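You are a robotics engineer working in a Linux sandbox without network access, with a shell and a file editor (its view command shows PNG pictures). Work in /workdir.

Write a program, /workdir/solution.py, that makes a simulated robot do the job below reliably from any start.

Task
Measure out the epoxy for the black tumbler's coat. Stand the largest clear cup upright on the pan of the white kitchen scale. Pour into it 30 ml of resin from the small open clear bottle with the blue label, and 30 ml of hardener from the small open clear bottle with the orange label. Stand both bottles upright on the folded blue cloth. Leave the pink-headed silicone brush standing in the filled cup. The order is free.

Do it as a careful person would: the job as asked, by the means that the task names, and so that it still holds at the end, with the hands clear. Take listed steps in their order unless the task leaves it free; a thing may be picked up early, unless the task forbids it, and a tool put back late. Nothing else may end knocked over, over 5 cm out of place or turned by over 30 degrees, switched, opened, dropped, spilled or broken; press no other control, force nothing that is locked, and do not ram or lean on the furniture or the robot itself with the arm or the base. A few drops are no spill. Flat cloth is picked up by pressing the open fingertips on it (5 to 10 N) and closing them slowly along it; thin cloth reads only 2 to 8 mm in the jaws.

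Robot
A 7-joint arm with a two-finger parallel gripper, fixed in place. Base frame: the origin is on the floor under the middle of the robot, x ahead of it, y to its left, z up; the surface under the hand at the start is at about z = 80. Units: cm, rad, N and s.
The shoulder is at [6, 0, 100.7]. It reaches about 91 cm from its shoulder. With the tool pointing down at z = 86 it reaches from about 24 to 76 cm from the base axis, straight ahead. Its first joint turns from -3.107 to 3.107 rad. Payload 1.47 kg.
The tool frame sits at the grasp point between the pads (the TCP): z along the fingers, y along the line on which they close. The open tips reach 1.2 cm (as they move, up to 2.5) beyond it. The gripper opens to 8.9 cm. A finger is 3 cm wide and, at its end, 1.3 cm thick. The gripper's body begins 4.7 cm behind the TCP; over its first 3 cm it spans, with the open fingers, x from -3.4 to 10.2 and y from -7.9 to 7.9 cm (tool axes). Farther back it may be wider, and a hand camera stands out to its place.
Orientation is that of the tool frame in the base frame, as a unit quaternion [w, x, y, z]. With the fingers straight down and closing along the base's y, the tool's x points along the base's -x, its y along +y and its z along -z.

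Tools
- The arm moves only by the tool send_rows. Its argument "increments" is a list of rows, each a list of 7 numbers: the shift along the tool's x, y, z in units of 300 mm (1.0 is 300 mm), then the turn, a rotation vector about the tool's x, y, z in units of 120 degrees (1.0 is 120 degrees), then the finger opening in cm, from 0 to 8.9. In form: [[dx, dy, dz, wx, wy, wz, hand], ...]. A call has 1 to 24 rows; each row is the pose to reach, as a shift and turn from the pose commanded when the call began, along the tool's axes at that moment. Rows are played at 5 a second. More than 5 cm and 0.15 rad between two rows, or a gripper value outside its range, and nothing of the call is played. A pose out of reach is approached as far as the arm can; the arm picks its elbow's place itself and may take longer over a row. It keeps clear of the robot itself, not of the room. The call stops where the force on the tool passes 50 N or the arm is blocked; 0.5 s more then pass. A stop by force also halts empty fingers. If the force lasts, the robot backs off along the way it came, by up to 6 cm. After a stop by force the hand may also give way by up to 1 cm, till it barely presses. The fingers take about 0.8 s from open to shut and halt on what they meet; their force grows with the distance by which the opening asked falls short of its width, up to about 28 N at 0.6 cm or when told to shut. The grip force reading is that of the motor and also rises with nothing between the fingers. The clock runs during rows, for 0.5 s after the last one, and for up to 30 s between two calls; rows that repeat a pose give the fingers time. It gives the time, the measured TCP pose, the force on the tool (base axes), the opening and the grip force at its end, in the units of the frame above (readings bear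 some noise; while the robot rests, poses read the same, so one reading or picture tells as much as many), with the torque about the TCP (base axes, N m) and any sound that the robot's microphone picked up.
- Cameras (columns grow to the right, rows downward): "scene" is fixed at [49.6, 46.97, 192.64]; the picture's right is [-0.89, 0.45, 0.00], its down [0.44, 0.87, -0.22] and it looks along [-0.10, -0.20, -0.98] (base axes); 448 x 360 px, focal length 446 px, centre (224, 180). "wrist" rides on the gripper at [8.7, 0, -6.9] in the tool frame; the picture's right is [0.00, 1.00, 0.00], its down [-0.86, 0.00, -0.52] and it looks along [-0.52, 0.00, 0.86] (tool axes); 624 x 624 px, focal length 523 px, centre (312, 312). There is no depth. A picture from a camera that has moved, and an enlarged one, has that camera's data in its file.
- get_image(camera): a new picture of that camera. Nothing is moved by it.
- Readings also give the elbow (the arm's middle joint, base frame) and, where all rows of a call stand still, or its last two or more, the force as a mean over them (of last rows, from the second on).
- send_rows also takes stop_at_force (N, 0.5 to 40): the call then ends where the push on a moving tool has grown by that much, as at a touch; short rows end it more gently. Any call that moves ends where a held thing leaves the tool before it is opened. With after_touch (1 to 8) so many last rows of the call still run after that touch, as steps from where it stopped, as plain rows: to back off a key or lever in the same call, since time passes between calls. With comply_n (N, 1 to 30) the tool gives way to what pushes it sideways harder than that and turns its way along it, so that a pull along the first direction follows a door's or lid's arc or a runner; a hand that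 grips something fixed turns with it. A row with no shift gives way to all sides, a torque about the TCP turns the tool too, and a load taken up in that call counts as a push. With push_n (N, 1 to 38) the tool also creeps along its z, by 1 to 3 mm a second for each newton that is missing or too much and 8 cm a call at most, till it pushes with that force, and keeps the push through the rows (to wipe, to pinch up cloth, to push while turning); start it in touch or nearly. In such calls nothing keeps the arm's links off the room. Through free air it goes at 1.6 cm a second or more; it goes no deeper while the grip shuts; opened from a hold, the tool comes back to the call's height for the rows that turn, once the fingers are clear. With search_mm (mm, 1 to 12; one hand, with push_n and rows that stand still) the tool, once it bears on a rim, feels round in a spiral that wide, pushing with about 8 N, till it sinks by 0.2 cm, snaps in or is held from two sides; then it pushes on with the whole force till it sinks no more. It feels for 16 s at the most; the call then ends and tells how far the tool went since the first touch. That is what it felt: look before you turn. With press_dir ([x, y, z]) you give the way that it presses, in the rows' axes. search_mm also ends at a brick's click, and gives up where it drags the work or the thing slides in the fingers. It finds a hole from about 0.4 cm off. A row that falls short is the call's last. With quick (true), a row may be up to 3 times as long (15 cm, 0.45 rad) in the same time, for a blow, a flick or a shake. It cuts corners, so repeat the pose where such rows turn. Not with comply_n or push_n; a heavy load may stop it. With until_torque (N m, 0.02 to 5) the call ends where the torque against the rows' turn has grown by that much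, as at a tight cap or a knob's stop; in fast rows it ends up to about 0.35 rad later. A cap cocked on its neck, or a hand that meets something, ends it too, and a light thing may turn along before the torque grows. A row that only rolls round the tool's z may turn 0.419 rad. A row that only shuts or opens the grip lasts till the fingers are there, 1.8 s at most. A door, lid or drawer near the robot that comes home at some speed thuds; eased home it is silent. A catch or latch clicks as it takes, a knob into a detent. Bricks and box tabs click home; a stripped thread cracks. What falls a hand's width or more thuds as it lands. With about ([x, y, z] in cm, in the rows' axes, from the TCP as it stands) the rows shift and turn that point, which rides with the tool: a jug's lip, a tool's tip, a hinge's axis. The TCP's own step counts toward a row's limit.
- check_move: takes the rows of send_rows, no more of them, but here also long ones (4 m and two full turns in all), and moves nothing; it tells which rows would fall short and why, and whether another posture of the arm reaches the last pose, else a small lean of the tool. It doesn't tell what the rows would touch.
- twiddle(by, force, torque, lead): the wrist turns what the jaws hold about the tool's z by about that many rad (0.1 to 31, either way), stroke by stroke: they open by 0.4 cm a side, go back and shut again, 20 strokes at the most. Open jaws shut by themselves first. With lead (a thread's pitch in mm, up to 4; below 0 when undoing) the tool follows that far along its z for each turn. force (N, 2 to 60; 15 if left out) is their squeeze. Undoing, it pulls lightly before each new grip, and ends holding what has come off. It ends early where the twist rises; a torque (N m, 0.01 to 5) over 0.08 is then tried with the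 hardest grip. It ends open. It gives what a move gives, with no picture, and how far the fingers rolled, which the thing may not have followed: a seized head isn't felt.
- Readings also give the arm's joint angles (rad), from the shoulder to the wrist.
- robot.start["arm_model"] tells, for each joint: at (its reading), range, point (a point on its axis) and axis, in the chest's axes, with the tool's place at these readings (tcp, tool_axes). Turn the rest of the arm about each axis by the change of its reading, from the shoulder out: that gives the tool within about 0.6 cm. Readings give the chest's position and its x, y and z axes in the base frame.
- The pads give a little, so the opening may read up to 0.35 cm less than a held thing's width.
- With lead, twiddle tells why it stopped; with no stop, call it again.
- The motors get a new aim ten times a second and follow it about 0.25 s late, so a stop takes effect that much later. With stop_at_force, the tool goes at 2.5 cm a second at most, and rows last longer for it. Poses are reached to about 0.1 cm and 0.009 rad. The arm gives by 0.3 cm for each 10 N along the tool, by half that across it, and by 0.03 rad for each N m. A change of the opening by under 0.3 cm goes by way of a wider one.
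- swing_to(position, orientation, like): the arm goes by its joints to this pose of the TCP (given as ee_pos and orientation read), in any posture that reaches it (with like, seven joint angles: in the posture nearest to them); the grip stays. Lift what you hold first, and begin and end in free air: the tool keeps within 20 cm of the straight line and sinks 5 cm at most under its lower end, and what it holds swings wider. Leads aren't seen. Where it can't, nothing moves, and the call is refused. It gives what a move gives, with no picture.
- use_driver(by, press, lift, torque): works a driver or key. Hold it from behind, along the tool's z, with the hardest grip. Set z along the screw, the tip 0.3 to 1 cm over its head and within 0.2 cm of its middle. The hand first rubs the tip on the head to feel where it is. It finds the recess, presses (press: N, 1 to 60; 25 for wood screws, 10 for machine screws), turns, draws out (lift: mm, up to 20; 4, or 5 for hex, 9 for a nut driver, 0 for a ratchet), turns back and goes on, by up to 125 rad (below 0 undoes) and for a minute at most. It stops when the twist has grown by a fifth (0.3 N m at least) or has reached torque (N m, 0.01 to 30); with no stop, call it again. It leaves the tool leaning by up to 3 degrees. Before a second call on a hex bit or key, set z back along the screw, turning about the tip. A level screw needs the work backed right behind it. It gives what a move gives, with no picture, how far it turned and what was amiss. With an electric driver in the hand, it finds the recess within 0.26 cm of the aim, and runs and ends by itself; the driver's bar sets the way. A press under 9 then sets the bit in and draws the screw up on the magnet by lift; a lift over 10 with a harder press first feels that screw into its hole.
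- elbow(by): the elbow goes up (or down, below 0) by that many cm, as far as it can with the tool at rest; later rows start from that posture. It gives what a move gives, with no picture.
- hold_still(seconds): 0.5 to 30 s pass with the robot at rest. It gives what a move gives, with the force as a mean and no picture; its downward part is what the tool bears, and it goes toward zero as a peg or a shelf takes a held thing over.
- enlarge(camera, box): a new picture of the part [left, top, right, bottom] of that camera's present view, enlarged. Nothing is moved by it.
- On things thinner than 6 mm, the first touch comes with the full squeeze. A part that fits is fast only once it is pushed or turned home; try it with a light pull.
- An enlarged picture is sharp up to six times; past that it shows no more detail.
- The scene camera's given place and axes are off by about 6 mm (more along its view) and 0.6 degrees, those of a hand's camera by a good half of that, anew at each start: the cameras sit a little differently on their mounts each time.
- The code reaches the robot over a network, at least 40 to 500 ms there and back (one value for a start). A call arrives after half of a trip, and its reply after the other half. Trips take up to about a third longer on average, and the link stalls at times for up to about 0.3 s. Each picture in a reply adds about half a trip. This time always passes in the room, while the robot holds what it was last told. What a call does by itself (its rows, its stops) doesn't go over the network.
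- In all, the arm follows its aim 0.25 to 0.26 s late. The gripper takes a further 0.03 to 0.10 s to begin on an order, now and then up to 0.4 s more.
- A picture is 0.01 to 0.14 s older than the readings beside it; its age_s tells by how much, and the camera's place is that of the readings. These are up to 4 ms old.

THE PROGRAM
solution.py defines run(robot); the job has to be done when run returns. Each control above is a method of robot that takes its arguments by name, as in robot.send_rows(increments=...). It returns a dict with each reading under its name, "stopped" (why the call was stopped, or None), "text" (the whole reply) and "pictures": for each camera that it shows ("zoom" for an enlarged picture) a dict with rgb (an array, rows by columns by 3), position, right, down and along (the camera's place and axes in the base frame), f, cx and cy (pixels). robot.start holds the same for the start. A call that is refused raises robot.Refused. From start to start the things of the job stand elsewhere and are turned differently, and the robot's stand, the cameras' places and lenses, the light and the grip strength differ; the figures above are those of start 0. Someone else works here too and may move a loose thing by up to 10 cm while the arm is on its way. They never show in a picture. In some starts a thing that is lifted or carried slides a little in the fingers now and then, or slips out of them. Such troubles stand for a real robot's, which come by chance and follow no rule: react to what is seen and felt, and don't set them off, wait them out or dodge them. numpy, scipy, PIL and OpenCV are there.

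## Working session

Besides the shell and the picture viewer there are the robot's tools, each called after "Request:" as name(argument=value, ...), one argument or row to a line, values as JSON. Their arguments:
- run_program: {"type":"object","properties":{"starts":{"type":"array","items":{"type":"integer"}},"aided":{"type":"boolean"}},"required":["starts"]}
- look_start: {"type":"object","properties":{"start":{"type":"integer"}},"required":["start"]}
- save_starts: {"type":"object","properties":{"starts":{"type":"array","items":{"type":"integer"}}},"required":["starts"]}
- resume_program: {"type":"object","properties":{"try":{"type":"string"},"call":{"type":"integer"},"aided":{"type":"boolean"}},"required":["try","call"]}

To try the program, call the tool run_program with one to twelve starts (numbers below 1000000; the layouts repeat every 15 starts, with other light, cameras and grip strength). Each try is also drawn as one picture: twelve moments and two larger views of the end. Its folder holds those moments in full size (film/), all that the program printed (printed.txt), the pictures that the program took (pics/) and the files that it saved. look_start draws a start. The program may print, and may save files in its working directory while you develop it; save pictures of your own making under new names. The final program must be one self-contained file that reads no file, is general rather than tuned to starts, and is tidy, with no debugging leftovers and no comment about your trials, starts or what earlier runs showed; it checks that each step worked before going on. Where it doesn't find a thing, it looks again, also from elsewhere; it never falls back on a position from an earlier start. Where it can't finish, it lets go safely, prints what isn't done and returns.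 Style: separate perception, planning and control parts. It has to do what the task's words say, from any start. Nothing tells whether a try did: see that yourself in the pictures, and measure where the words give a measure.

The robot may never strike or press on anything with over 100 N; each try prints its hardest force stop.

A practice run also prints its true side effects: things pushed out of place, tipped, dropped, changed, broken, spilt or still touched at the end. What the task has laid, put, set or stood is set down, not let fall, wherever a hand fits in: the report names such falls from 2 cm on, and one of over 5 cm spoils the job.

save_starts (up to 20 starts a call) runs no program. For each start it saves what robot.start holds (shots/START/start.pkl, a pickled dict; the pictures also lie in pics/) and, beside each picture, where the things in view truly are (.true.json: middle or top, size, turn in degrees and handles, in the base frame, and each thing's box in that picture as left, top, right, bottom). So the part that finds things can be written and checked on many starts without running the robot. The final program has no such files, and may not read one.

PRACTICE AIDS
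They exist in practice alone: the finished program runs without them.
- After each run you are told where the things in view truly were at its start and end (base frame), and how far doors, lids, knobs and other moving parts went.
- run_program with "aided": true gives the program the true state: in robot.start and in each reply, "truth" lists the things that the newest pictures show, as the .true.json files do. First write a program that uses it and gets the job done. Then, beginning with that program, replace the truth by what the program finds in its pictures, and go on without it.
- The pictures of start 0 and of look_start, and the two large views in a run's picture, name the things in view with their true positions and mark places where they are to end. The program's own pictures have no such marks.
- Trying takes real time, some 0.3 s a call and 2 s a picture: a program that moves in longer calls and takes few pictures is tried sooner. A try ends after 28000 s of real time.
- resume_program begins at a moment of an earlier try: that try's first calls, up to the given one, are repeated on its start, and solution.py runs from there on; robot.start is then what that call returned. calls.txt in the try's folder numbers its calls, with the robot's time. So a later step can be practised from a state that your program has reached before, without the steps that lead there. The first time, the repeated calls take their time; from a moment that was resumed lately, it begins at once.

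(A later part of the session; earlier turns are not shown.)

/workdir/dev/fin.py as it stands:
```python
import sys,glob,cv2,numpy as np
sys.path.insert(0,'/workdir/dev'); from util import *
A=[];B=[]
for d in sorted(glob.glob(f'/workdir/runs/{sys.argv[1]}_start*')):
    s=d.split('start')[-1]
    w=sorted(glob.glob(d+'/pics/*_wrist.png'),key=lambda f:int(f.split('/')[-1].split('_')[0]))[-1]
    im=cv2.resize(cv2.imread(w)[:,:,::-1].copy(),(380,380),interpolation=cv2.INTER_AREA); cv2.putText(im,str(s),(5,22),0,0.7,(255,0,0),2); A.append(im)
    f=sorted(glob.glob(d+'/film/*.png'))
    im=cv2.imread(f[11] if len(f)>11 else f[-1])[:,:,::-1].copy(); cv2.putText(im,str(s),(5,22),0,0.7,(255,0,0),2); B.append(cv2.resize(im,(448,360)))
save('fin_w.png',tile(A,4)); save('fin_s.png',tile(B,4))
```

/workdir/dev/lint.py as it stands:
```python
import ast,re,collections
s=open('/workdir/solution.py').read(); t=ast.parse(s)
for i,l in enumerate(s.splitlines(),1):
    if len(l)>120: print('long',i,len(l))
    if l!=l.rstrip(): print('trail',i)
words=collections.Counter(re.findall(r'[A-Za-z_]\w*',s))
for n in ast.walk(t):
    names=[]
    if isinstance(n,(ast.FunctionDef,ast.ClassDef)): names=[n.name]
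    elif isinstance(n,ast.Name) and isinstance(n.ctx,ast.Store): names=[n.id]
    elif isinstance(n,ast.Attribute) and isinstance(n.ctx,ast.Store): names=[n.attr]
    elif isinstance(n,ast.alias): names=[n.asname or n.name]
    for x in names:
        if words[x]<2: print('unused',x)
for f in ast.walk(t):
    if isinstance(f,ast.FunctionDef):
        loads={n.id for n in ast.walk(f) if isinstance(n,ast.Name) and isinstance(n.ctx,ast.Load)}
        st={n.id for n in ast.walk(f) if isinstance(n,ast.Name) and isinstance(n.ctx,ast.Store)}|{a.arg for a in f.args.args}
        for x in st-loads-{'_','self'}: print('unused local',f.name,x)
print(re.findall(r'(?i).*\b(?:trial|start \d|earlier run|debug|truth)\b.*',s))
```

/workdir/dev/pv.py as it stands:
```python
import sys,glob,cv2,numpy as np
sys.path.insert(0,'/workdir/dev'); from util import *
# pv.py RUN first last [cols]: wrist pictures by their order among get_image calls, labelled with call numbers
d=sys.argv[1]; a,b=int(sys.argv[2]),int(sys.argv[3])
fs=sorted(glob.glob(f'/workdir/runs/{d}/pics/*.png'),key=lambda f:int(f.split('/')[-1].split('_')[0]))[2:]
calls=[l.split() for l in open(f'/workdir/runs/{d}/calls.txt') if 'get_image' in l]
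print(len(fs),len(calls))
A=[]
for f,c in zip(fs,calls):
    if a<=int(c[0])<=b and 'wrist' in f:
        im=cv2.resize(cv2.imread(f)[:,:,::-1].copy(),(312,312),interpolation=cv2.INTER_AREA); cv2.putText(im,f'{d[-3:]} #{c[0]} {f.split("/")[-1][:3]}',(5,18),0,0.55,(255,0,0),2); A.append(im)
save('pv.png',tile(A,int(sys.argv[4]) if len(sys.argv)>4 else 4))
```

View /workdir/view/a.png

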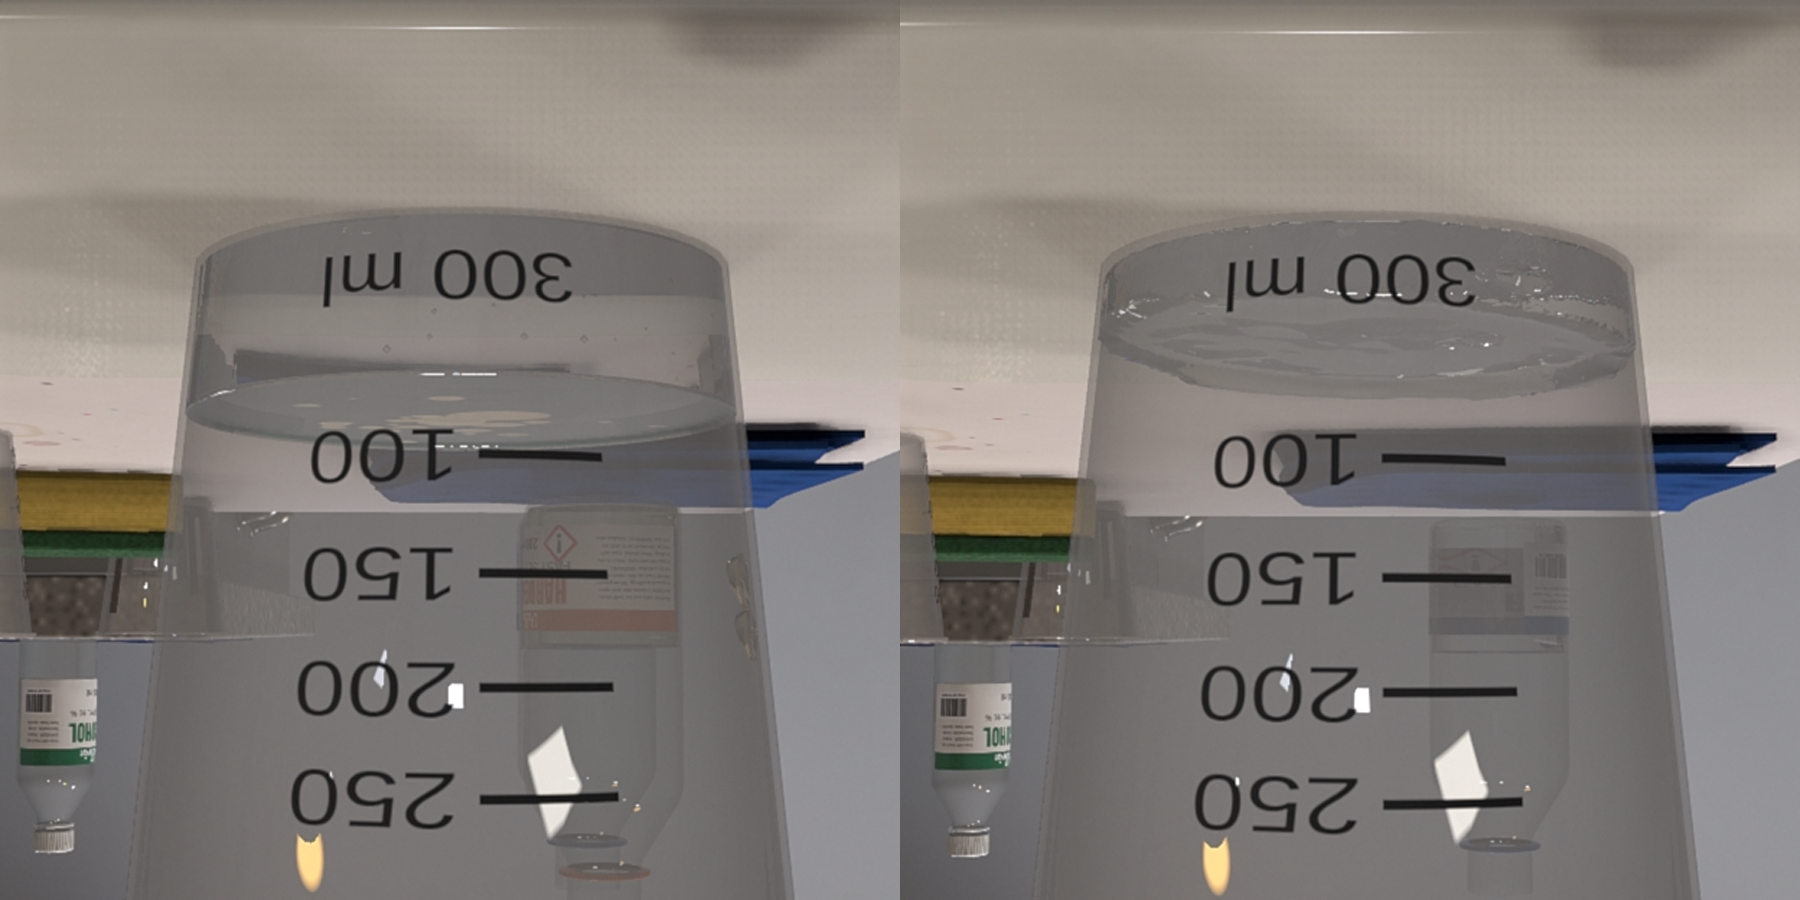

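Request:
run_program(
  starts=[714,715,716,717,718,719,720,721,722,723,724,725],
)

```text
start 714: the program ran to its end; ended at 477 s after 302 calls; force stops 0; side effects: none; picture: runs/060_start714/film.png
truly, at the start (base frame, cm): large mixing cup middle [72.0, 24.6, 84.5], turned 41.0 degrees; kitchen scale pan top [50.0, 35.9, 81.8], turned -45.0 degrees; fast resin bottle middle [37.6, 43.7, 86.9], turned -15.0 degrees; folded cleaning cloth middle [18.1, 56.4, 81.0], turned 48.0 degrees; fast hardener bottle middle [62.2, 27.5, 86.9], turned 57.0 degrees; silicone brush middle [67.7, 2.7, 80.5], turned -45.0 degrees; big cup top [72.0, 24.6, 80.4], turned 41.0 degrees; kitchen scale tare button middle [46.6, 24.7, 81.9], slid to -0.0 (shut 0.0, open 0.2); kitchen scale middle [48.8, 34.7, 80.9], turned -45.0 degrees
truly, at the end (base frame, cm): large mixing cup middle [50.0, 35.9, 86.3], turned 41.0 degrees; kitchen scale pan top [50.0, 35.9, 81.8], turned -45.0 degrees; fast resin bottle middle [13.3, 56.2, 88.9], turned 18.0 degrees; folded cleaning cloth middle [18.1, 56.4, 81.0], turned 48.0 degrees; fast hardener bottle middle [18.2, 51.5, 88.9], turned 121.0 degrees; silicone brush middle [50.4, 34.0, 88.9], turned -144.0 degrees; big cup top [50.0, 35.9, 82.2], turned 41.0 degrees; kitchen scale middle [48.8, 34.7, 80.9], turned -45.0 degrees; kitchen scale tare button middle [46.6, 24.7, 81.9], slid to -0.0 (shut 0.0, open 0.2); mixing cup middle [45.6, 62.6, 83.3], turned -48.0 degrees; turner switch middle [63.3, 63.9, 94.1], turned to -12.0 degrees (shut -12.0, open 12.0); drive socket middle [66.9, 60.4, 89.6], turned to 0.0 degrees (shut 0.0, open 360.0); cup turner middle [71.8, 55.4, 86.9], turned -45.0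 degrees; turner arm middle [78.1, 49.2, 89.6], turned 135.0 degrees; mixing cup middle [40.3, 69.3, 83.3], turned -63.0 degrees
truly, parts that move: kitchen scale tare button slides from 0 (shut) to 2 (open) mm: -0 at the start, -0 to -0 on the way, -0 at the end; turner switch turns from -12 (shut) to 12 (open) degrees: -12 at the start, -12 to -12 on the way, -12 at the end; drive socket turns from 0 (shut) to 360 (open) degrees: 0 at the start, 0 to 0 on the way, 0 at the end
Setback: stopped in row 11: the held thing left the tool; the commanded pose is now the measured one
Setback: the brush does not jut out over an edge
Poured: 31 g of resin, 30 g of hardener
Done.

start 715: the program ran to its end; ended at 386 s after 269 calls; force stops 0; side effects: none; picture: runs/060_start715/film.png
truly, at the start (base frame, cm): large mixing cup middle [64.3, 22.5, 84.5], turned 78.0 degrees; kitchen scale pan top [43.0, 35.9, 81.8], turned -45.0 degrees; fast resin bottle middle [34.0, 47.9, 86.9], turned -18.0 degrees; folded cleaning cloth middle [17.5, 56.2, 81.0], turned 145.0 degrees; fast hardener bottle middle [53.6, 11.5, 86.9], turned 131.0 degrees; silicone brush middle [60.6, 2.7, 80.5], turned -45.0 degrees; big cup top [64.3, 22.5, 80.4], turned 78.0 degrees; kitchen scale tare button middle [39.5, 24.7, 81.9], slid to -0.0 (shut 0.0, open 0.2); kitchen scale middle [41.7, 34.6, 80.9], turned -45.0 degrees
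truly, at the end (base frame, cm): large mixing cup middle [42.9, 36.1, 86.3], turned 108.0 degrees; fast resin bottle middle [12.9, 55.4, 88.9], turned 5.0 degrees; folded cleaning cloth middle [17.5, 56.2, 81.0], turned 145.0 degrees; fast hardener bottle middle [18.1, 51.3, 88.9], turned -156.0 degrees; silicone brush middle [43.5, 34.1, 89.0], turned 17.0 degrees; big cup top [42.9, 36.1, 82.2], turned 108.0 degrees; kitchen scale tare button middle [39.5, 24.7, 81.9], slid to -0.0 (shut 0.0, open 0.2); kitchen scale middle [41.7, 34.6, 80.9], turned -45.0 degrees; mixing cup middle [38.5, 62.6, 83.3], turned -49.0 degrees; turner switch middle [56.3, 63.9, 94.1], turned to -12.0 degrees (shut -12.0, open 12.0); drive socket middle [59.9, 60.3, 89.6], turned to 0.0 degrees (shut 0.0, open 360.0); cup turner middle [64.8, 55.4, 86.9], turned -45.0 degrees; turner arm middle [71.1, 49.1, 89.6], turned 135.0 degrees; mixing cup middle [33.2, 69.3, 83.3], turned -63.0 degrees
truly, parts that move: kitchen scale tare button slides from 0 (shut) to 2 (open) mm: -0 at the start, -0 to -0 on the way, -0 at the end; turner switch turns from -12 (shut) to 12 (open) degrees: -12 at the start, -12 to -12 on the way, -12 at the end; drive socket turns from 0 (shut) to 360 (open) degrees: 0 at the start, 0 to 0 on the way, 0 at the end
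Poured: 31 g of resin, 30 g of hardener
Done.

start 716: the program ran to its end; ended at 413 s after 261 calls; force stops 0; side effects: none; picture: runs/060_start716/film.png
truly, at the start (base frame, cm): large mixing cup middle [62.8, 33.5, 84.5], turned -160.0 degrees; kitchen scale pan top [46.5, 39.5, 81.8], turned -45.0 degrees; fast resin bottle middle [23.7, 43.8, 86.9], turned 38.0 degrees; folded cleaning cloth middle [20.9, 63.1, 81.0], turned -147.0 degrees; fast hardener bottle middle [58.4, 19.5, 86.9], turned -36.0 degrees; silicone brush middle [64.1, 6.2, 80.5], turned -45.0 degrees; big cup top [62.8, 33.5, 80.4], turned -160.0 degrees
truly, at the end (base frame, cm): large mixing cup middle [46.7, 40.1, 86.3], turned -136.0 degrees; kitchen scale pan top [46.5, 39.5, 81.8], turned -45.0 degrees; fast resin bottle middle [16.3, 64.2, 88.9], turned 47.0 degrees; folded cleaning cloth middle [20.9, 63.1, 81.0], turned -147.0 degrees; fast hardener bottle middle [26.0, 61.9, 88.9], turned 27.0 degrees; silicone brush middle [47.6, 38.2, 89.0], turned 17.0 degrees; big cup top [46.7, 40.1, 82.2], turned -136.0 degrees; kitchen scale middle [45.2, 38.2, 80.9], turned -45.0 degrees; kitchen scale tare button middle [43.1, 28.2, 81.9], slid to -0.0 (shut 0.0, open 0.2); turner switch middle [59.8, 67.4, 94.1], turned to -12.0 degrees (shut -12.0, open 12.0); mixing cup middle [42.0, 66.1, 83.3], turned -48.0 degrees; drive socket middle [63.4, 63.9, 89.6], turned to 0.0 degrees (shut 0.0, open 360.0); cup turner middle [68.3, 58.9, 86.9], turned -45.0 degrees; turner arm middle [74.6, 52.7, 89.6], turned 135.0 degrees; mixing cup middle [36.7, 72.8, 83.3], turned -63.0 degrees
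truly, parts that move: kitchen scale tare button slides from 0 (shut) to 2 (open) mm: -0 at the start, -0 to -0 on the way, -0 at the end; turner switch turns from -12 (shut) to 12 (open) degrees: -12 at the start, -12 to -12 on the way, -12 at the end; drive socket turns from 0 (shut) to 360 (open) degrees: 0 at the start, 0 to 0 on the way, 0 at the end
Poured: 31 g of resin, 30 g of hardener
Done.

start 717: the program ran to its end; ended at 417 s after 261 calls; force stops 0; side effects: none; picture: runs/060_start717/film.png
truly, at the start (base frame, cm): large mixing cup middle [47.9, 24.3, 84.5], turned 130.0 degrees; kitchen scale pan top [35.9, 35.9, 81.8], turned -45.0 degrees; fast resin bottle middle [18.7, 41.2, 86.9], turned -176.0 degrees; folded cleaning cloth middle [8.1, 57.1, 81.0], turned -61.0 degrees; fast hardener bottle middle [50.0, 9.8, 86.9], turned 143.0 degrees; silicone brush middle [53.5, 2.7, 80.5], turned -45.0 degrees; big cup top [47.9, 24.3, 80.4], turned 130.0 degrees; kitchen scale middle [34.6, 34.7, 80.9], turned -45.0 degrees; kitchen scale tare button middle [32.4, 24.7, 81.9], slid to -0.0 (shut 0.0, open 0.2); turner switch middle [49.2, 63.9, 94.1], turned to -12.0 degrees (shut -12.0, open 12.0); drive socket middle [52.8, 60.4, 89.6], turned to 0.0 degrees (shut 0.0, open 360.0); mixing cup middle [31.4, 62.6, 83.3], turned -48.0 degrees
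truly, at the end (base frame, cm): large mixing cup middle [35.9, 36.1, 86.3], turned 140.0 degrees; kitchen scale pan top [35.9, 35.9, 81.8], turned -45.0 degrees; fast resin bottle middle [3.6, 58.3, 88.9], turned -146.0 degrees; folded cleaning cloth middle [8.1, 57.1, 81.0], turned -61.0 degrees; fast hardener bottle middle [12.9, 55.6, 88.9], turned -147.0 degrees; silicone brush middle [37.0, 34.3, 89.0], turned 25.0 degrees; big cup top [35.9, 36.1, 82.2], turned 140.0 degrees; kitchen scale tare button middle [32.4, 24.7, 81.9], slid to -0.0 (shut 0.0, open 0.2); kitchen scale middle [34.6, 34.7, 80.9], turned -45.0 degrees; turner switch middle [49.2, 63.9, 94.1], turned to -12.0 degrees (shut -12.0, open 12.0); mixing cup middle [31.4, 62.6, 83.3], turned -48.0 degrees; drive socket middle [52.8, 60.4, 89.6], turned to 0.0 degrees (shut 0.0, open 360.0); cup turner middle [57.7, 55.4, 86.9], turned -45.0 degrees; turner arm middle [64.0, 49.2, 89.6], turned 135.0 degrees; mixing cup middle [26.1, 69.3, 83.3], turned -63.0 degrees
truly, parts that move: kitchen scale tare button slides from 0 (shut) to 2 (open) mm: -0 at the start, -0 to -0 on the way, -0 at the end; turner switch turns from -12 (shut) to 12 (open) degrees: -12 at the start, -12 to -12 on the way, -12 at the end; drive socket turns from 0 (shut) to 360 (open) degrees: 0 at the start, 0 to 0 on the way, 0 at the end
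Poured: 31 g of resin, 30 g of hardener
Done.

start 718: the program ran to its end; ended at 396 s after 269 calls; force stops 0; side effects: none; picture: runs/060_start718/film.png
truly, at the start (base frame, cm): large mixing cup middle [58.5, 23.4, 84.5], turned 149.0 degrees; kitchen scale pan top [43.0, 28.8, 81.8], turned -45.0 degrees; fast resin bottle middle [35.8, 46.1, 86.9], turned -7.0 degrees; folded cleaning cloth middle [15.6, 49.4, 81.0], turned -136.0 degrees; fast hardener bottle middle [50.4, 4.0, 86.9], turned -4.0 degrees; silicone brush middle [60.6, -4.4, 80.5], turned -45.0 degrees; big cup top [58.5, 23.4, 80.4], turned 149.0 degrees
truly, at the end (base frame, cm): large mixing cup middle [43.2, 28.9, 86.3], turned 164.0 degrees; kitchen scale pan top [43.0, 28.8, 81.8], turned -45.0 degrees; fast resin bottle middle [10.9, 49.5, 88.9], turned 0.0 degrees; folded cleaning cloth middle [15.6, 49.4, 81.0], turned -136.0 degrees; fast hardener bottle middle [15.4, 44.5, 88.9], turned 69.0 degrees; silicone brush middle [43.6, 26.9, 88.9], turned 11.0 degrees; big cup top [43.2, 28.9, 82.2], turned 164.0 degrees; kitchen scale middle [41.7, 27.6, 80.9], turned -45.0 degrees; kitchen scale tare button middle [39.5, 17.6, 81.9], slid to -0.0 (shut 0.0, open 0.2); mixing cup middle [38.5, 55.5, 83.3], turned -49.0 degrees; turner switch middle [56.3, 56.8, 94.1], turned to -12.0 degrees (shut -12.0, open 12.0); drive socket middle [59.9, 53.3, 89.6], turned to 0.0 degrees (shut 0.0, open 360.0); cup turner middle [64.8, 48.3, 86.9], turned -45.0 degrees; turner arm middle [71.1, 42.1, 89.6], turned 135.0 degrees; mixing cup middle [33.2, 62.2, 83.3], turned -63.0 degrees
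truly, parts that move: turner switch turns from -12 (shut) to 12 (open) degrees: -12 at the start, -12 to -12 on the way, -12 at the end; drive socket turns from 0 (shut) to 360 (open) degrees: 0 at the start, 0 to 0 on the way, 0 at the end; kitchen scale tare button slides from 0 (shut) to 2 (open) mm: -0 at the start, -0 to -0 on the way, -0 at the end
Poured: 32 g of resin, 30 g of hardener
Done.

start 719: the program ran to its end; ended at 444 s after 258 calls; force stops 0; side effects: none; picture: runs/060_start719/film.png
truly, at the start (base frame, cm): large mixing cup middle [61.0, 25.3, 84.5], turned -171.0 degrees; kitchen scale pan top [39.4, 39.5, 81.8], turned -45.0 degrees; fast resin bottle middle [25.3, 46.8, 86.9], turned 177.0 degrees; folded cleaning cloth middle [11.4, 62.1, 81.0], turned -14.0 degrees; fast hardener bottle middle [49.9, 17.3, 86.9], turned -97.0 degrees; silicone brush middle [57.1, 6.2, 80.5], turned -45.0 degrees; kitchen scale tare button middle [36.0, 28.2, 81.9], slid to -0.0 (shut 0.0, open 0.2); kitchen scale middle [38.2, 38.2, 80.9], turned -45.0 degrees
truly, at the end (base frame, cm): large mixing cup middle [39.4, 39.5, 86.3], turned -136.0 degrees; kitchen scale pan top [39.4, 39.5, 81.8], turned -45.0 degrees; fast resin bottle middle [9.1, 66.3, 88.9], turned -164.0 degrees; folded cleaning cloth middle [11.4, 62.1, 81.0], turned -14.0 degrees; fast hardener bottle middle [14.2, 58.0, 88.9], turned -36.0 degrees; silicone brush middle [40.4, 37.6, 89.0], turned 22.0 degrees; big cup top [39.4, 39.5, 82.2], turned -136.0 degrees; kitchen scale tare button middle [36.0, 28.2, 81.9], slid to -0.0 (shut 0.0, open 0.2); kitchen scale middle [38.2, 38.2, 80.9], turned -45.0 degrees; turner switch middle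 [52.7, 67.4, 94.1], turned to -12.0 degrees (shut -12.0, open 12.0); mixing cup middle [35.0, 66.1, 83.3], turned -48.0 degrees; drive socket middle [56.3, 63.9, 89.6], turned to 0.0 degrees (shut 0.0, open 360.0); cup turner middle [61.2, 58.9, 86.9], turned -45.0 degrees; turner arm middle [67.5, 52.7, 89.6], turned 135.0 degrees; mixing cup middle [29.7, 72.8, 83.3], turned -63.0 degrees
truly, parts that move: kitchen scale tare button slides from 0 (shut) to 2 (open) mm: -0 at the start, -0 to -0 on the way, -0 at the end; turner switch turns from -12 (shut) to 12 (open) degrees: -12 at the start, -12 to -12 on the way, -12 at the end; drive socket turns from 0 (shut) to 360 (open) degrees: 0 at the start, 0 to 0 on the way, 0 at the end
Poured: 32 g of resin, 31 g of hardener
Done.

start 720: the program ran to its end; ended at 456 s after 254 calls; force stops 0; side effects: none; picture: runs/060_start720/film.png
truly, at the start (base frame, cm): large mixing cup middle [67.7, 19.2, 84.5], turned -126.0 degrees; kitchen scale pan top [50.0, 35.9, 81.8], turned -45.0 degrees; fast resin bottle middle [27.8, 40.7, 86.9], turned -146.0 degrees; folded cleaning cloth middle [21.0, 57.5, 81.0], turned -122.0 degrees; fast hardener bottle middle [64.3, 29.4, 86.9], turned -47.0 degrees; silicone brush middle [67.7, 2.7, 80.5], turned -45.0 degrees; big cup top [67.7, 19.2, 80.4], turned -126.0 degrees; kitchen scale tare button middle [46.6, 24.7, 81.9], slid to -0.0 (shut 0.0, open 0.2)
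truly, at the end (base frame, cm): large mixing cup middle [50.4, 35.7, 86.3], turned -105.0 degrees; kitchen scale pan top [50.0, 35.9, 81.8], turned -45.0 degrees; fast resin bottle middle [17.7, 59.7, 88.9], turned -129.0 degrees; folded cleaning cloth middle [21.0, 57.5, 81.0], turned -122.0 degrees; fast hardener bottle middle [21.9, 52.8, 88.9], turned -1.0 degrees; silicone brush middle [50.6, 33.5, 89.0], turned 12.0 degrees; big cup top [50.4, 35.7, 82.2], turned -105.0 degrees; kitchen scale tare button middle [46.6, 24.7, 81.9], slid to -0.0 (shut 0.0, open 0.2); kitchen scale middle [48.8, 34.7, 80.9], turned -45.0 degrees; mixing cup middle [45.6, 62.6, 83.3], turned -48.0 degrees; drive socket middle [66.9, 60.4, 89.6], turned to 0.0 degrees (shut 0.0, open 360.0); cup turner middle [71.8, 55.4, 86.9], turned -45.0 degrees; turner arm middle [78.1, 49.2, 89.6], turned 135.0 degrees; mixing cup middle [40.3, 69.3, 83.3], turned -63.0 degrees
truly, parts that move: kitchen scale tare button slides from 0 (shut) to 2 (open) mm: -0 at the start, -0 to -0 on the way, -0 at the end; drive socket turns from 0 (shut) to 360 (open) degrees: 0 at the start, 0 to 0 on the way, 0 at the end
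Poured: 31 g of resin, 31 g of hardener
Done.

start 721: the program ran to its end; ended at 479 s after 272 calls; force stops 0; side effects: none; picture: runs/060_start721/film.png
truly, at the start (base frame, cm): large mixing cup middle [70.4, 16.4, 84.5], turned -97.0 degrees; kitchen scale pan top [46.5, 32.4, 81.8], turned -45.0 degrees; fast resin bottle middle [28.5, 35.9, 86.9], turned -128.0 degrees; folded cleaning cloth middle [18.0, 56.1, 81.0], turned -158.0 degrees; fast hardener bottle middle [56.5, 12.3, 86.9], turned -133.0 degrees; silicone brush middle [64.1, -0.8, 80.5], turned -45.0 degrees; big cup top [70.4, 16.4, 80.4], turned -97.0 degrees
truly, at the end (base frame, cm): large mixing cup middle [46.8, 33.4, 86.3], turned -58.0 degrees; kitchen scale pan top [46.5, 32.4, 81.8], turned -45.0 degrees; fast resin bottle middle [13.6, 58.2, 88.9], turned -103.0 degrees; folded cleaning cloth middle [18.0, 56.1, 81.0], turned -158.0 degrees; fast hardener bottle middle [23.0, 53.6, 88.9], turned -72.0 degrees; silicone brush middle [47.2, 31.2, 89.1], turned 11.0 degrees; big cup top [46.8, 33.4, 82.2], turned -58.0 degrees; kitchen scale middle [45.2, 31.1, 80.9], turned -45.0 degrees; kitchen scale tare button middle [43.1, 21.2, 81.9], slid to -0.0 (shut 0.0, open 0.2); mixing cup middle [42.0, 59.1, 83.3], turned -48.0 degrees; turner switch middle [59.8, 60.4, 94.1], turned to -12.0 degrees (shut -12.0, open 12.0); drive socket middle [63.4, 56.8, 89.6], turned to 0.0 degrees (shut 0.0, open 360.0); cup turner middle [68.3, 51.9, 86.9], turned -45.0 degrees; turner arm middle [74.6, 45.6, 89.6], turned 135.0 degrees; mixing cup middle [36.7, 65.8, 83.3], turned -63.0 degrees
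truly, parts that move: turner switch turns from -12 (shut) to 12 (open) degrees: -12 at the start, -12 to -12 on the way, -12 at the end; drive socket turns from 0 (shut) to 360 (open) degrees: 0 at the start, 0 to 0 on the way, 0 at the end; kitchen scale tare button slides from 0 (shut) to 2 (open) mm: -0 at the start, -0 to -0 on the way, -0 at the end
Poured: 31 g of resin, 30 g of hardener
Done.

start 722: the program ran to its end; ended at 481 s after 257 calls; force stops 0; side effects: none; picture: runs/060_start722/film.png
truly, at the start (base frame, cm): large mixing cup middle [59.6, 10.4, 84.5], turned -139.0 degrees; kitchen scale pan top [46.5, 32.4, 81.8], turned -45.0 degrees; fast resin bottle middle [36.5, 48.2, 86.9], turned 18.0 degrees; folded cleaning cloth middle [16.6, 55.1, 81.0], turned 65.0 degrees; fast hardener bottle middle [51.8, 16.2, 86.9], turned 154.0 degrees; silicone brush middle [64.1, -0.8, 80.5], turned -45.0 degrees; big cup top [59.6, 10.4, 80.4], turned -139.0 degrees; kitchen scale middle [45.3, 31.1, 80.9], turned -45.0 degrees; kitchen scale tare button middle [43.1, 21.1, 81.9], slid to -0.0 (shut 0.0, open 0.2); mixing cup middle [42.1, 59.0, 83.3], turned -49.0 degrees; turner switch middle [59.8, 60.4, 94.1], turned to -12.0 degrees (shut -12.0, open 12.0)
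truly, at the end (base frame, cm): large mixing cup middle [47.5, 32.6, 86.3], turned -126.0 degrees; kitchen scale pan top [46.5, 32.4, 81.8], turned -45.0 degrees; fast resin bottle middle [13.6, 56.8, 88.9], turned 48.0 degrees; folded cleaning cloth middle [16.6, 55.1, 81.0], turned 65.0 degrees; fast hardener bottle middle [18.3, 50.6, 88.9], turned -158.0 degrees; silicone brush middle [48.0, 30.6, 89.0], turned 11.0 degrees; big cup top [47.5, 32.6, 82.2], turned -126.0 degrees; kitchen scale middle [45.3, 31.1, 80.9], turned -45.0 degrees; kitchen scale tare button middle [43.1, 21.1, 81.9], slid to -0.0 (shut 0.0, open 0.2); turner switch middle [59.8, 60.4, 94.1], turned to -12.0 degrees (shut -12.0, open 12.0); mixing cup middle [42.1, 59.0, 83.3], turned -49.0 degrees; drive socket middle [63.4, 56.8, 89.6], turned to 0.0 degrees (shut 0.0, open 360.0); cup turner middle [68.3, 51.8, 86.9], turned -45.0 degrees; turner arm middle [74.6, 45.6, 89.6], turned 135.0 degrees; mixing cup middle [36.8, 65.8, 83.3], turned -63.0 degrees
truly, parts that move: kitchen scale tare button slides from 0 (shut) to 2 (open) mm: -0 at the start, -0 to -0 on the way, -0 at the end; turner switch turns from -12 (shut) to 12 (open) degrees: -12 at the start, -12 to -12 on the way, -12 at the end; drive socket turns from 0 (shut) to 360 (open) degrees: 0 at the start, 0 to 0 on the way, 0 at the end
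Poured: 31 g of resin, 30 g of hardener
Done.

start 723: the program ran to its end; ended at 445 s after 251 calls; force stops 0; side effects: none; picture: runs/060_start723/film.png
truly, at the start (base frame, cm): large mixing cup middle [55.4, 24.0, 84.5], turned -67.0 degrees; kitchen scale pan top [46.5, 39.5, 81.8], turned -45.0 degrees; fast resin bottle middle [39.1, 52.4, 86.9], turned 12.0 degrees; folded cleaning cloth middle [18.9, 59.1, 81.0], turned -170.0 degrees; fast hardener bottle middle [60.3, 11.8, 86.9], turned 82.0 degrees; silicone brush middle [64.1, 6.2, 80.5], turned -45.0 degrees; big cup top [55.4, 24.0, 80.4], turned -67.0 degrees; kitchen scale tare button middle [43.1, 28.2, 81.9], slid to -0.0 (shut 0.0, open 0.2); kitchen scale middle [45.2, 38.2, 80.9], turned -45.0 degrees
truly, at the end (base frame, cm): large mixing cup middle [46.5, 39.5, 86.3], turned -52.0 degrees; kitchen scale pan top [46.5, 39.5, 81.8], turned -45.0 degrees; fast resin bottle middle [14.8, 61.9, 88.9], turned 36.0 degrees; folded cleaning cloth middle [18.9, 59.1, 81.0], turned -170.0 degrees; fast hardener bottle middle [22.8, 56.0, 88.9], turned 143.0 degrees; silicone brush middle [47.1, 37.5, 89.0], turned 18.0 degrees; big cup top [46.5, 39.5, 82.2], turned -52.0 degrees; kitchen scale tare button middle [43.1, 28.2, 81.9], slid to -0.0 (shut 0.0, open 0.2); kitchen scale middle [45.2, 38.2, 80.9], turned -45.0 degrees; mixing cup middle [42.0, 66.1, 83.3], turned -48.0 degrees; turner switch middle [59.8, 67.4, 94.1], turned to -12.0 degrees (shut -12.0, open 12.0); drive socket middle [63.4, 63.9, 89.6], turned to 0.0 degrees (shut 0.0, open 360.0); cup turner middle [68.3, 58.9, 86.9], turned -45.0 degrees; turner arm middle [74.6, 52.7, 89.6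], turned 135.0 degrees; mixing cup middle [36.7, 72.8, 83.3], turned -63.0 degrees
truly, parts that move: kitchen scale tare button slides from 0 (shut) to 2 (open) mm: -0 at the start, -0 to -0 on the way, -0 at the end; turner switch turns from -12 (shut) to 12 (open) degrees: -12 at the start, -12 to -12 on the way, -12 at the end; drive socket turns from 0 (shut) to 360 (open) degrees: 0 at the start, 0 to 0 on the way, 0 at the end
Poured: 31 g of resin, 30 g of hardener
Done.

start 724: the program ran to its end; ended at 433 s after 259 calls; force stops 0; side effects: none; picture: runs/060_start724/film.png
truly, at the start (base frame, cm): large mixing cup middle [80.3, 16.7, 84.5], turned 25.0 degrees; kitchen scale pan top [46.5, 39.5, 81.8], turned -45.0 degrees; fast resin bottle middle [30.5, 47.9, 86.9], turned 94.0 degrees; folded cleaning cloth middle [18.1, 61.5, 81.0], turned 142.0 degrees; fast hardener bottle middle [58.6, 25.8, 86.9], turned -71.0 degrees; silicone brush middle [64.1, 6.2, 80.5], turned -45.0 degrees; big cup top [80.3, 16.7, 80.4], turned 25.0 degrees; kitchen scale tare button middle [43.1, 28.2, 81.9], slid to -0.0 (shut 0.0, open 0.2); kitchen scale middle [45.2, 38.2, 80.9], turned -45.0 degrees
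truly, at the end (base frame, cm): large mixing cup middle [46.9, 39.2, 86.3], turned 54.0 degrees; kitchen scale pan top [46.5, 39.5, 81.8], turned -45.0 degrees; fast resin bottle middle [13.4, 60.7, 88.9], turned 114.0 degrees; folded cleaning cloth middle [18.1, 61.5, 81.0], turned 142.0 degrees; fast hardener bottle middle [18.4, 56.6, 88.9], turned -9.0 degrees; silicone brush middle [47.5, 37.3, 88.9], turned 20.0 degrees; big cup top [46.9, 39.2, 82.2], turned 54.0 degrees; kitchen scale tare button middle [43.1, 28.2, 81.9], slid to -0.0 (shut 0.0, open 0.2); kitchen scale middle [45.2, 38.2, 80.9], turned -45.0 degrees; turner switch middle [59.8, 67.4, 94.1], turned to -12.0 degrees (shut -12.0, open 12.0); mixing cup middle [42.0, 66.1, 83.3], turned -48.0 degrees; drive socket middle [63.4, 63.9, 89.6], turned to 0.0 degrees (shut 0.0, open 360.0); cup turner middle [68.3, 58.9, 86.9], turned -45.0 degrees; turner arm middle [74.6, 52.7, 89.6], turned 135.0 degrees; mixing cup middle [36.7, 72.8, 83.3], turned -63.0 degrees
truly, parts that move: kitchen scale tare button slides from 0 (shut) to 2 (open) mm: -0 at the start, -0 to -0 on the way, -0 at the end; turner switch turns from -12 (shut) to 12 (open) degrees: -12 at the start, -12 to -12 on the way, -12 at the end; drive socket turns from 0 (shut) to 360 (open) degrees: 0 at the start, 0 to 0 on the way, 0 at the end
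Poured: 31 g of resin, 30 g of hardener
Done.

start 725: the program ran to its end; ended at 633 s after 343 calls; force stops 0; side effects: none; picture: runs/060_start725/film.png
truly, at the start (base frame, cm): large mixing cup middle [73.8, -5.3, 84.5], turned 6.0 degrees; kitchen scale pan top [43.0, 28.8, 81.8], turned -45.0 degrees; fast resin bottle middle [27.3, 39.3, 86.9], turned -116.0 degrees; folded cleaning cloth middle [14.0, 50.8, 81.0], turned 45.0 degrees; fast hardener bottle middle [55.2, 8.4, 86.9], turned 54.0 degrees; silicone brush middle [60.6, -4.4, 80.5], turned -45.0 degrees; kitchen scale middle [41.7, 27.6, 80.9], turned -45.0 degrees; kitchen scale tare button middle [39.5, 17.6, 81.9], slid to -0.0 (shut 0.0, open 0.2); turner switch middle [56.3, 56.8, 94.1], turned to -12.0 degrees (shut -12.0, open 12.0); mixing cup middle [38.5, 55.5, 83.3], turned -49.0 degrees; drive socket middle [59.9, 53.3, 89.6], turned to 0.0 degrees (shut 0.0, open 360.0); mixing cup middle [33.2, 62.2, 83.3], turned -63.0 degrees
truly, at the end (base frame, cm): large mixing cup middle [44.0, 28.8, 86.3], turned 34.0 degrees; kitchen scale pan top [43.0, 28.9, 81.8], turned -45.0 degrees; fast resin bottle middle [9.5, 50.7, 88.9], turned -99.0 degrees; folded cleaning cloth middle [14.0, 50.8, 81.0], turned 45.0 degrees; fast hardener bottle middle [14.0, 46.0, 88.9], turned 115.0 degrees; silicone brush middle [44.4, 26.7, 89.0], turned 12.0 degrees; big cup top [44.0, 28.8, 82.2], turned 34.0 degrees; kitchen scale middle [41.7, 27.6, 80.9], turned -45.0 degrees; kitchen scale tare button middle [39.5, 17.6, 81.9], slid to -0.0 (shut 0.0, open 0.2); turner switch middle [56.3, 56.8, 94.1], turned to -12.0 degrees (shut -12.0, open 12.0); mixing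 cup middle [38.5, 55.5, 83.3], turned -49.0 degrees; drive socket middle [59.9, 53.3, 89.6], turned to 0.0 degrees (shut 0.0, open 360.0); cup turner middle [64.8, 48.3, 86.9], turned -45.0 degrees; turner arm middle [71.1, 42.1, 89.6], turned 135.0 degrees; mixing cup middle [33.2, 62.2, 83.3], turned -63.0 degrees; black tumbler middle [78.9, 34.3, 89.5], turned 135.0 degrees
truly, parts that move: kitchen scale tare button slides from 0 (shut) to 2 (open) mm: -0 at the start, -0 to -0 on the way, -0 at the end; turner switch turns from -12 (shut) to 12 (open) degrees: -12 at the start, -12 to -12 on the way, -12 at the end; drive socket turns from 0 (shut) to 360 (open) degrees: 0 at the start, 0 to 0 on the way, 0 at the end
Setback: stopped in row 7: the held thing left the tool; the commanded pose is now the measured one
Poured: 32 g of resin, 30 g of hardener
Done.
```

```bash
cd /workdir; md5sum solution.py dev/final_d.py runs/060_start725/solution.py; python3 dev/lint.py; grep -nE "open\(|pickle|truth|np\.load|imread|time\.sleep|start [0-9]" solution.py; python3 dev/fin.py 060; awk '{printf "%s:%s ", $1, substr($4,1,4)}' runs/060_start725/calls.txt | cut -d' ' -f30-130 | fold -w 200; python3 dev/pv.py 060_start725 30 125 6; cp view/pv.png view/pv1.png; python3 dev/pv.py 060_start714 190 262 6; cp view/pv.png view/pv2.png
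```

```text
ee232c1b10186854f30bd8e81abab71d  solution.py
ee232c1b10186854f30bd8e81abab71d  dev/final_d.py
ee232c1b10186854f30bd8e81abab71d  runs/060_start725/solution.py
[]
30:get_ 31:swin 32:get_ 33:chec 34:send 35:get_ 36:send 37:get_ 38:send 39:get_ 40:send 41:send 42:send 43:chec 44:send 45:send 46:get_ 47:chec 48:send 49:send 50:send 51:send 52:send 53:send 54:send 
55:send 56:send 57:get_ 58:swin 59:elbo 60:get_ 61:send 62:get_ 63:send 64:get_ 65:chec 66:send 67:elbo 68:get_ 69:send 70:get_ 71:send 72:get_ 73:send 74:send 75:get_ 76:send 77:send 78:chec 79:send 
80:send 81:get_ 82:send 83:send 84:send 85:elbo 86:get_ 87:send 88:chec 89:send 90:get_ 91:hold 92:get_ 93:chec 94:send 95:get_ 96:hold 97:get_ 98:chec 99:send 100:get_ 101:hold 102:get_ 103:chec 104:
send 105:get_ 106:hold 107:get_ 108:chec 109:send 110:get_ 111:hold 112:get_ 113:chec 114:send 115:get_ 116:hold 117:get_ 118:chec 119:send 120:get_ 121:hold 122:get_ 123:chec 124:send 125:get_ 126:ho
ld 127:get_ 128:chec 129:send 130:get_
108 108
91 91
```

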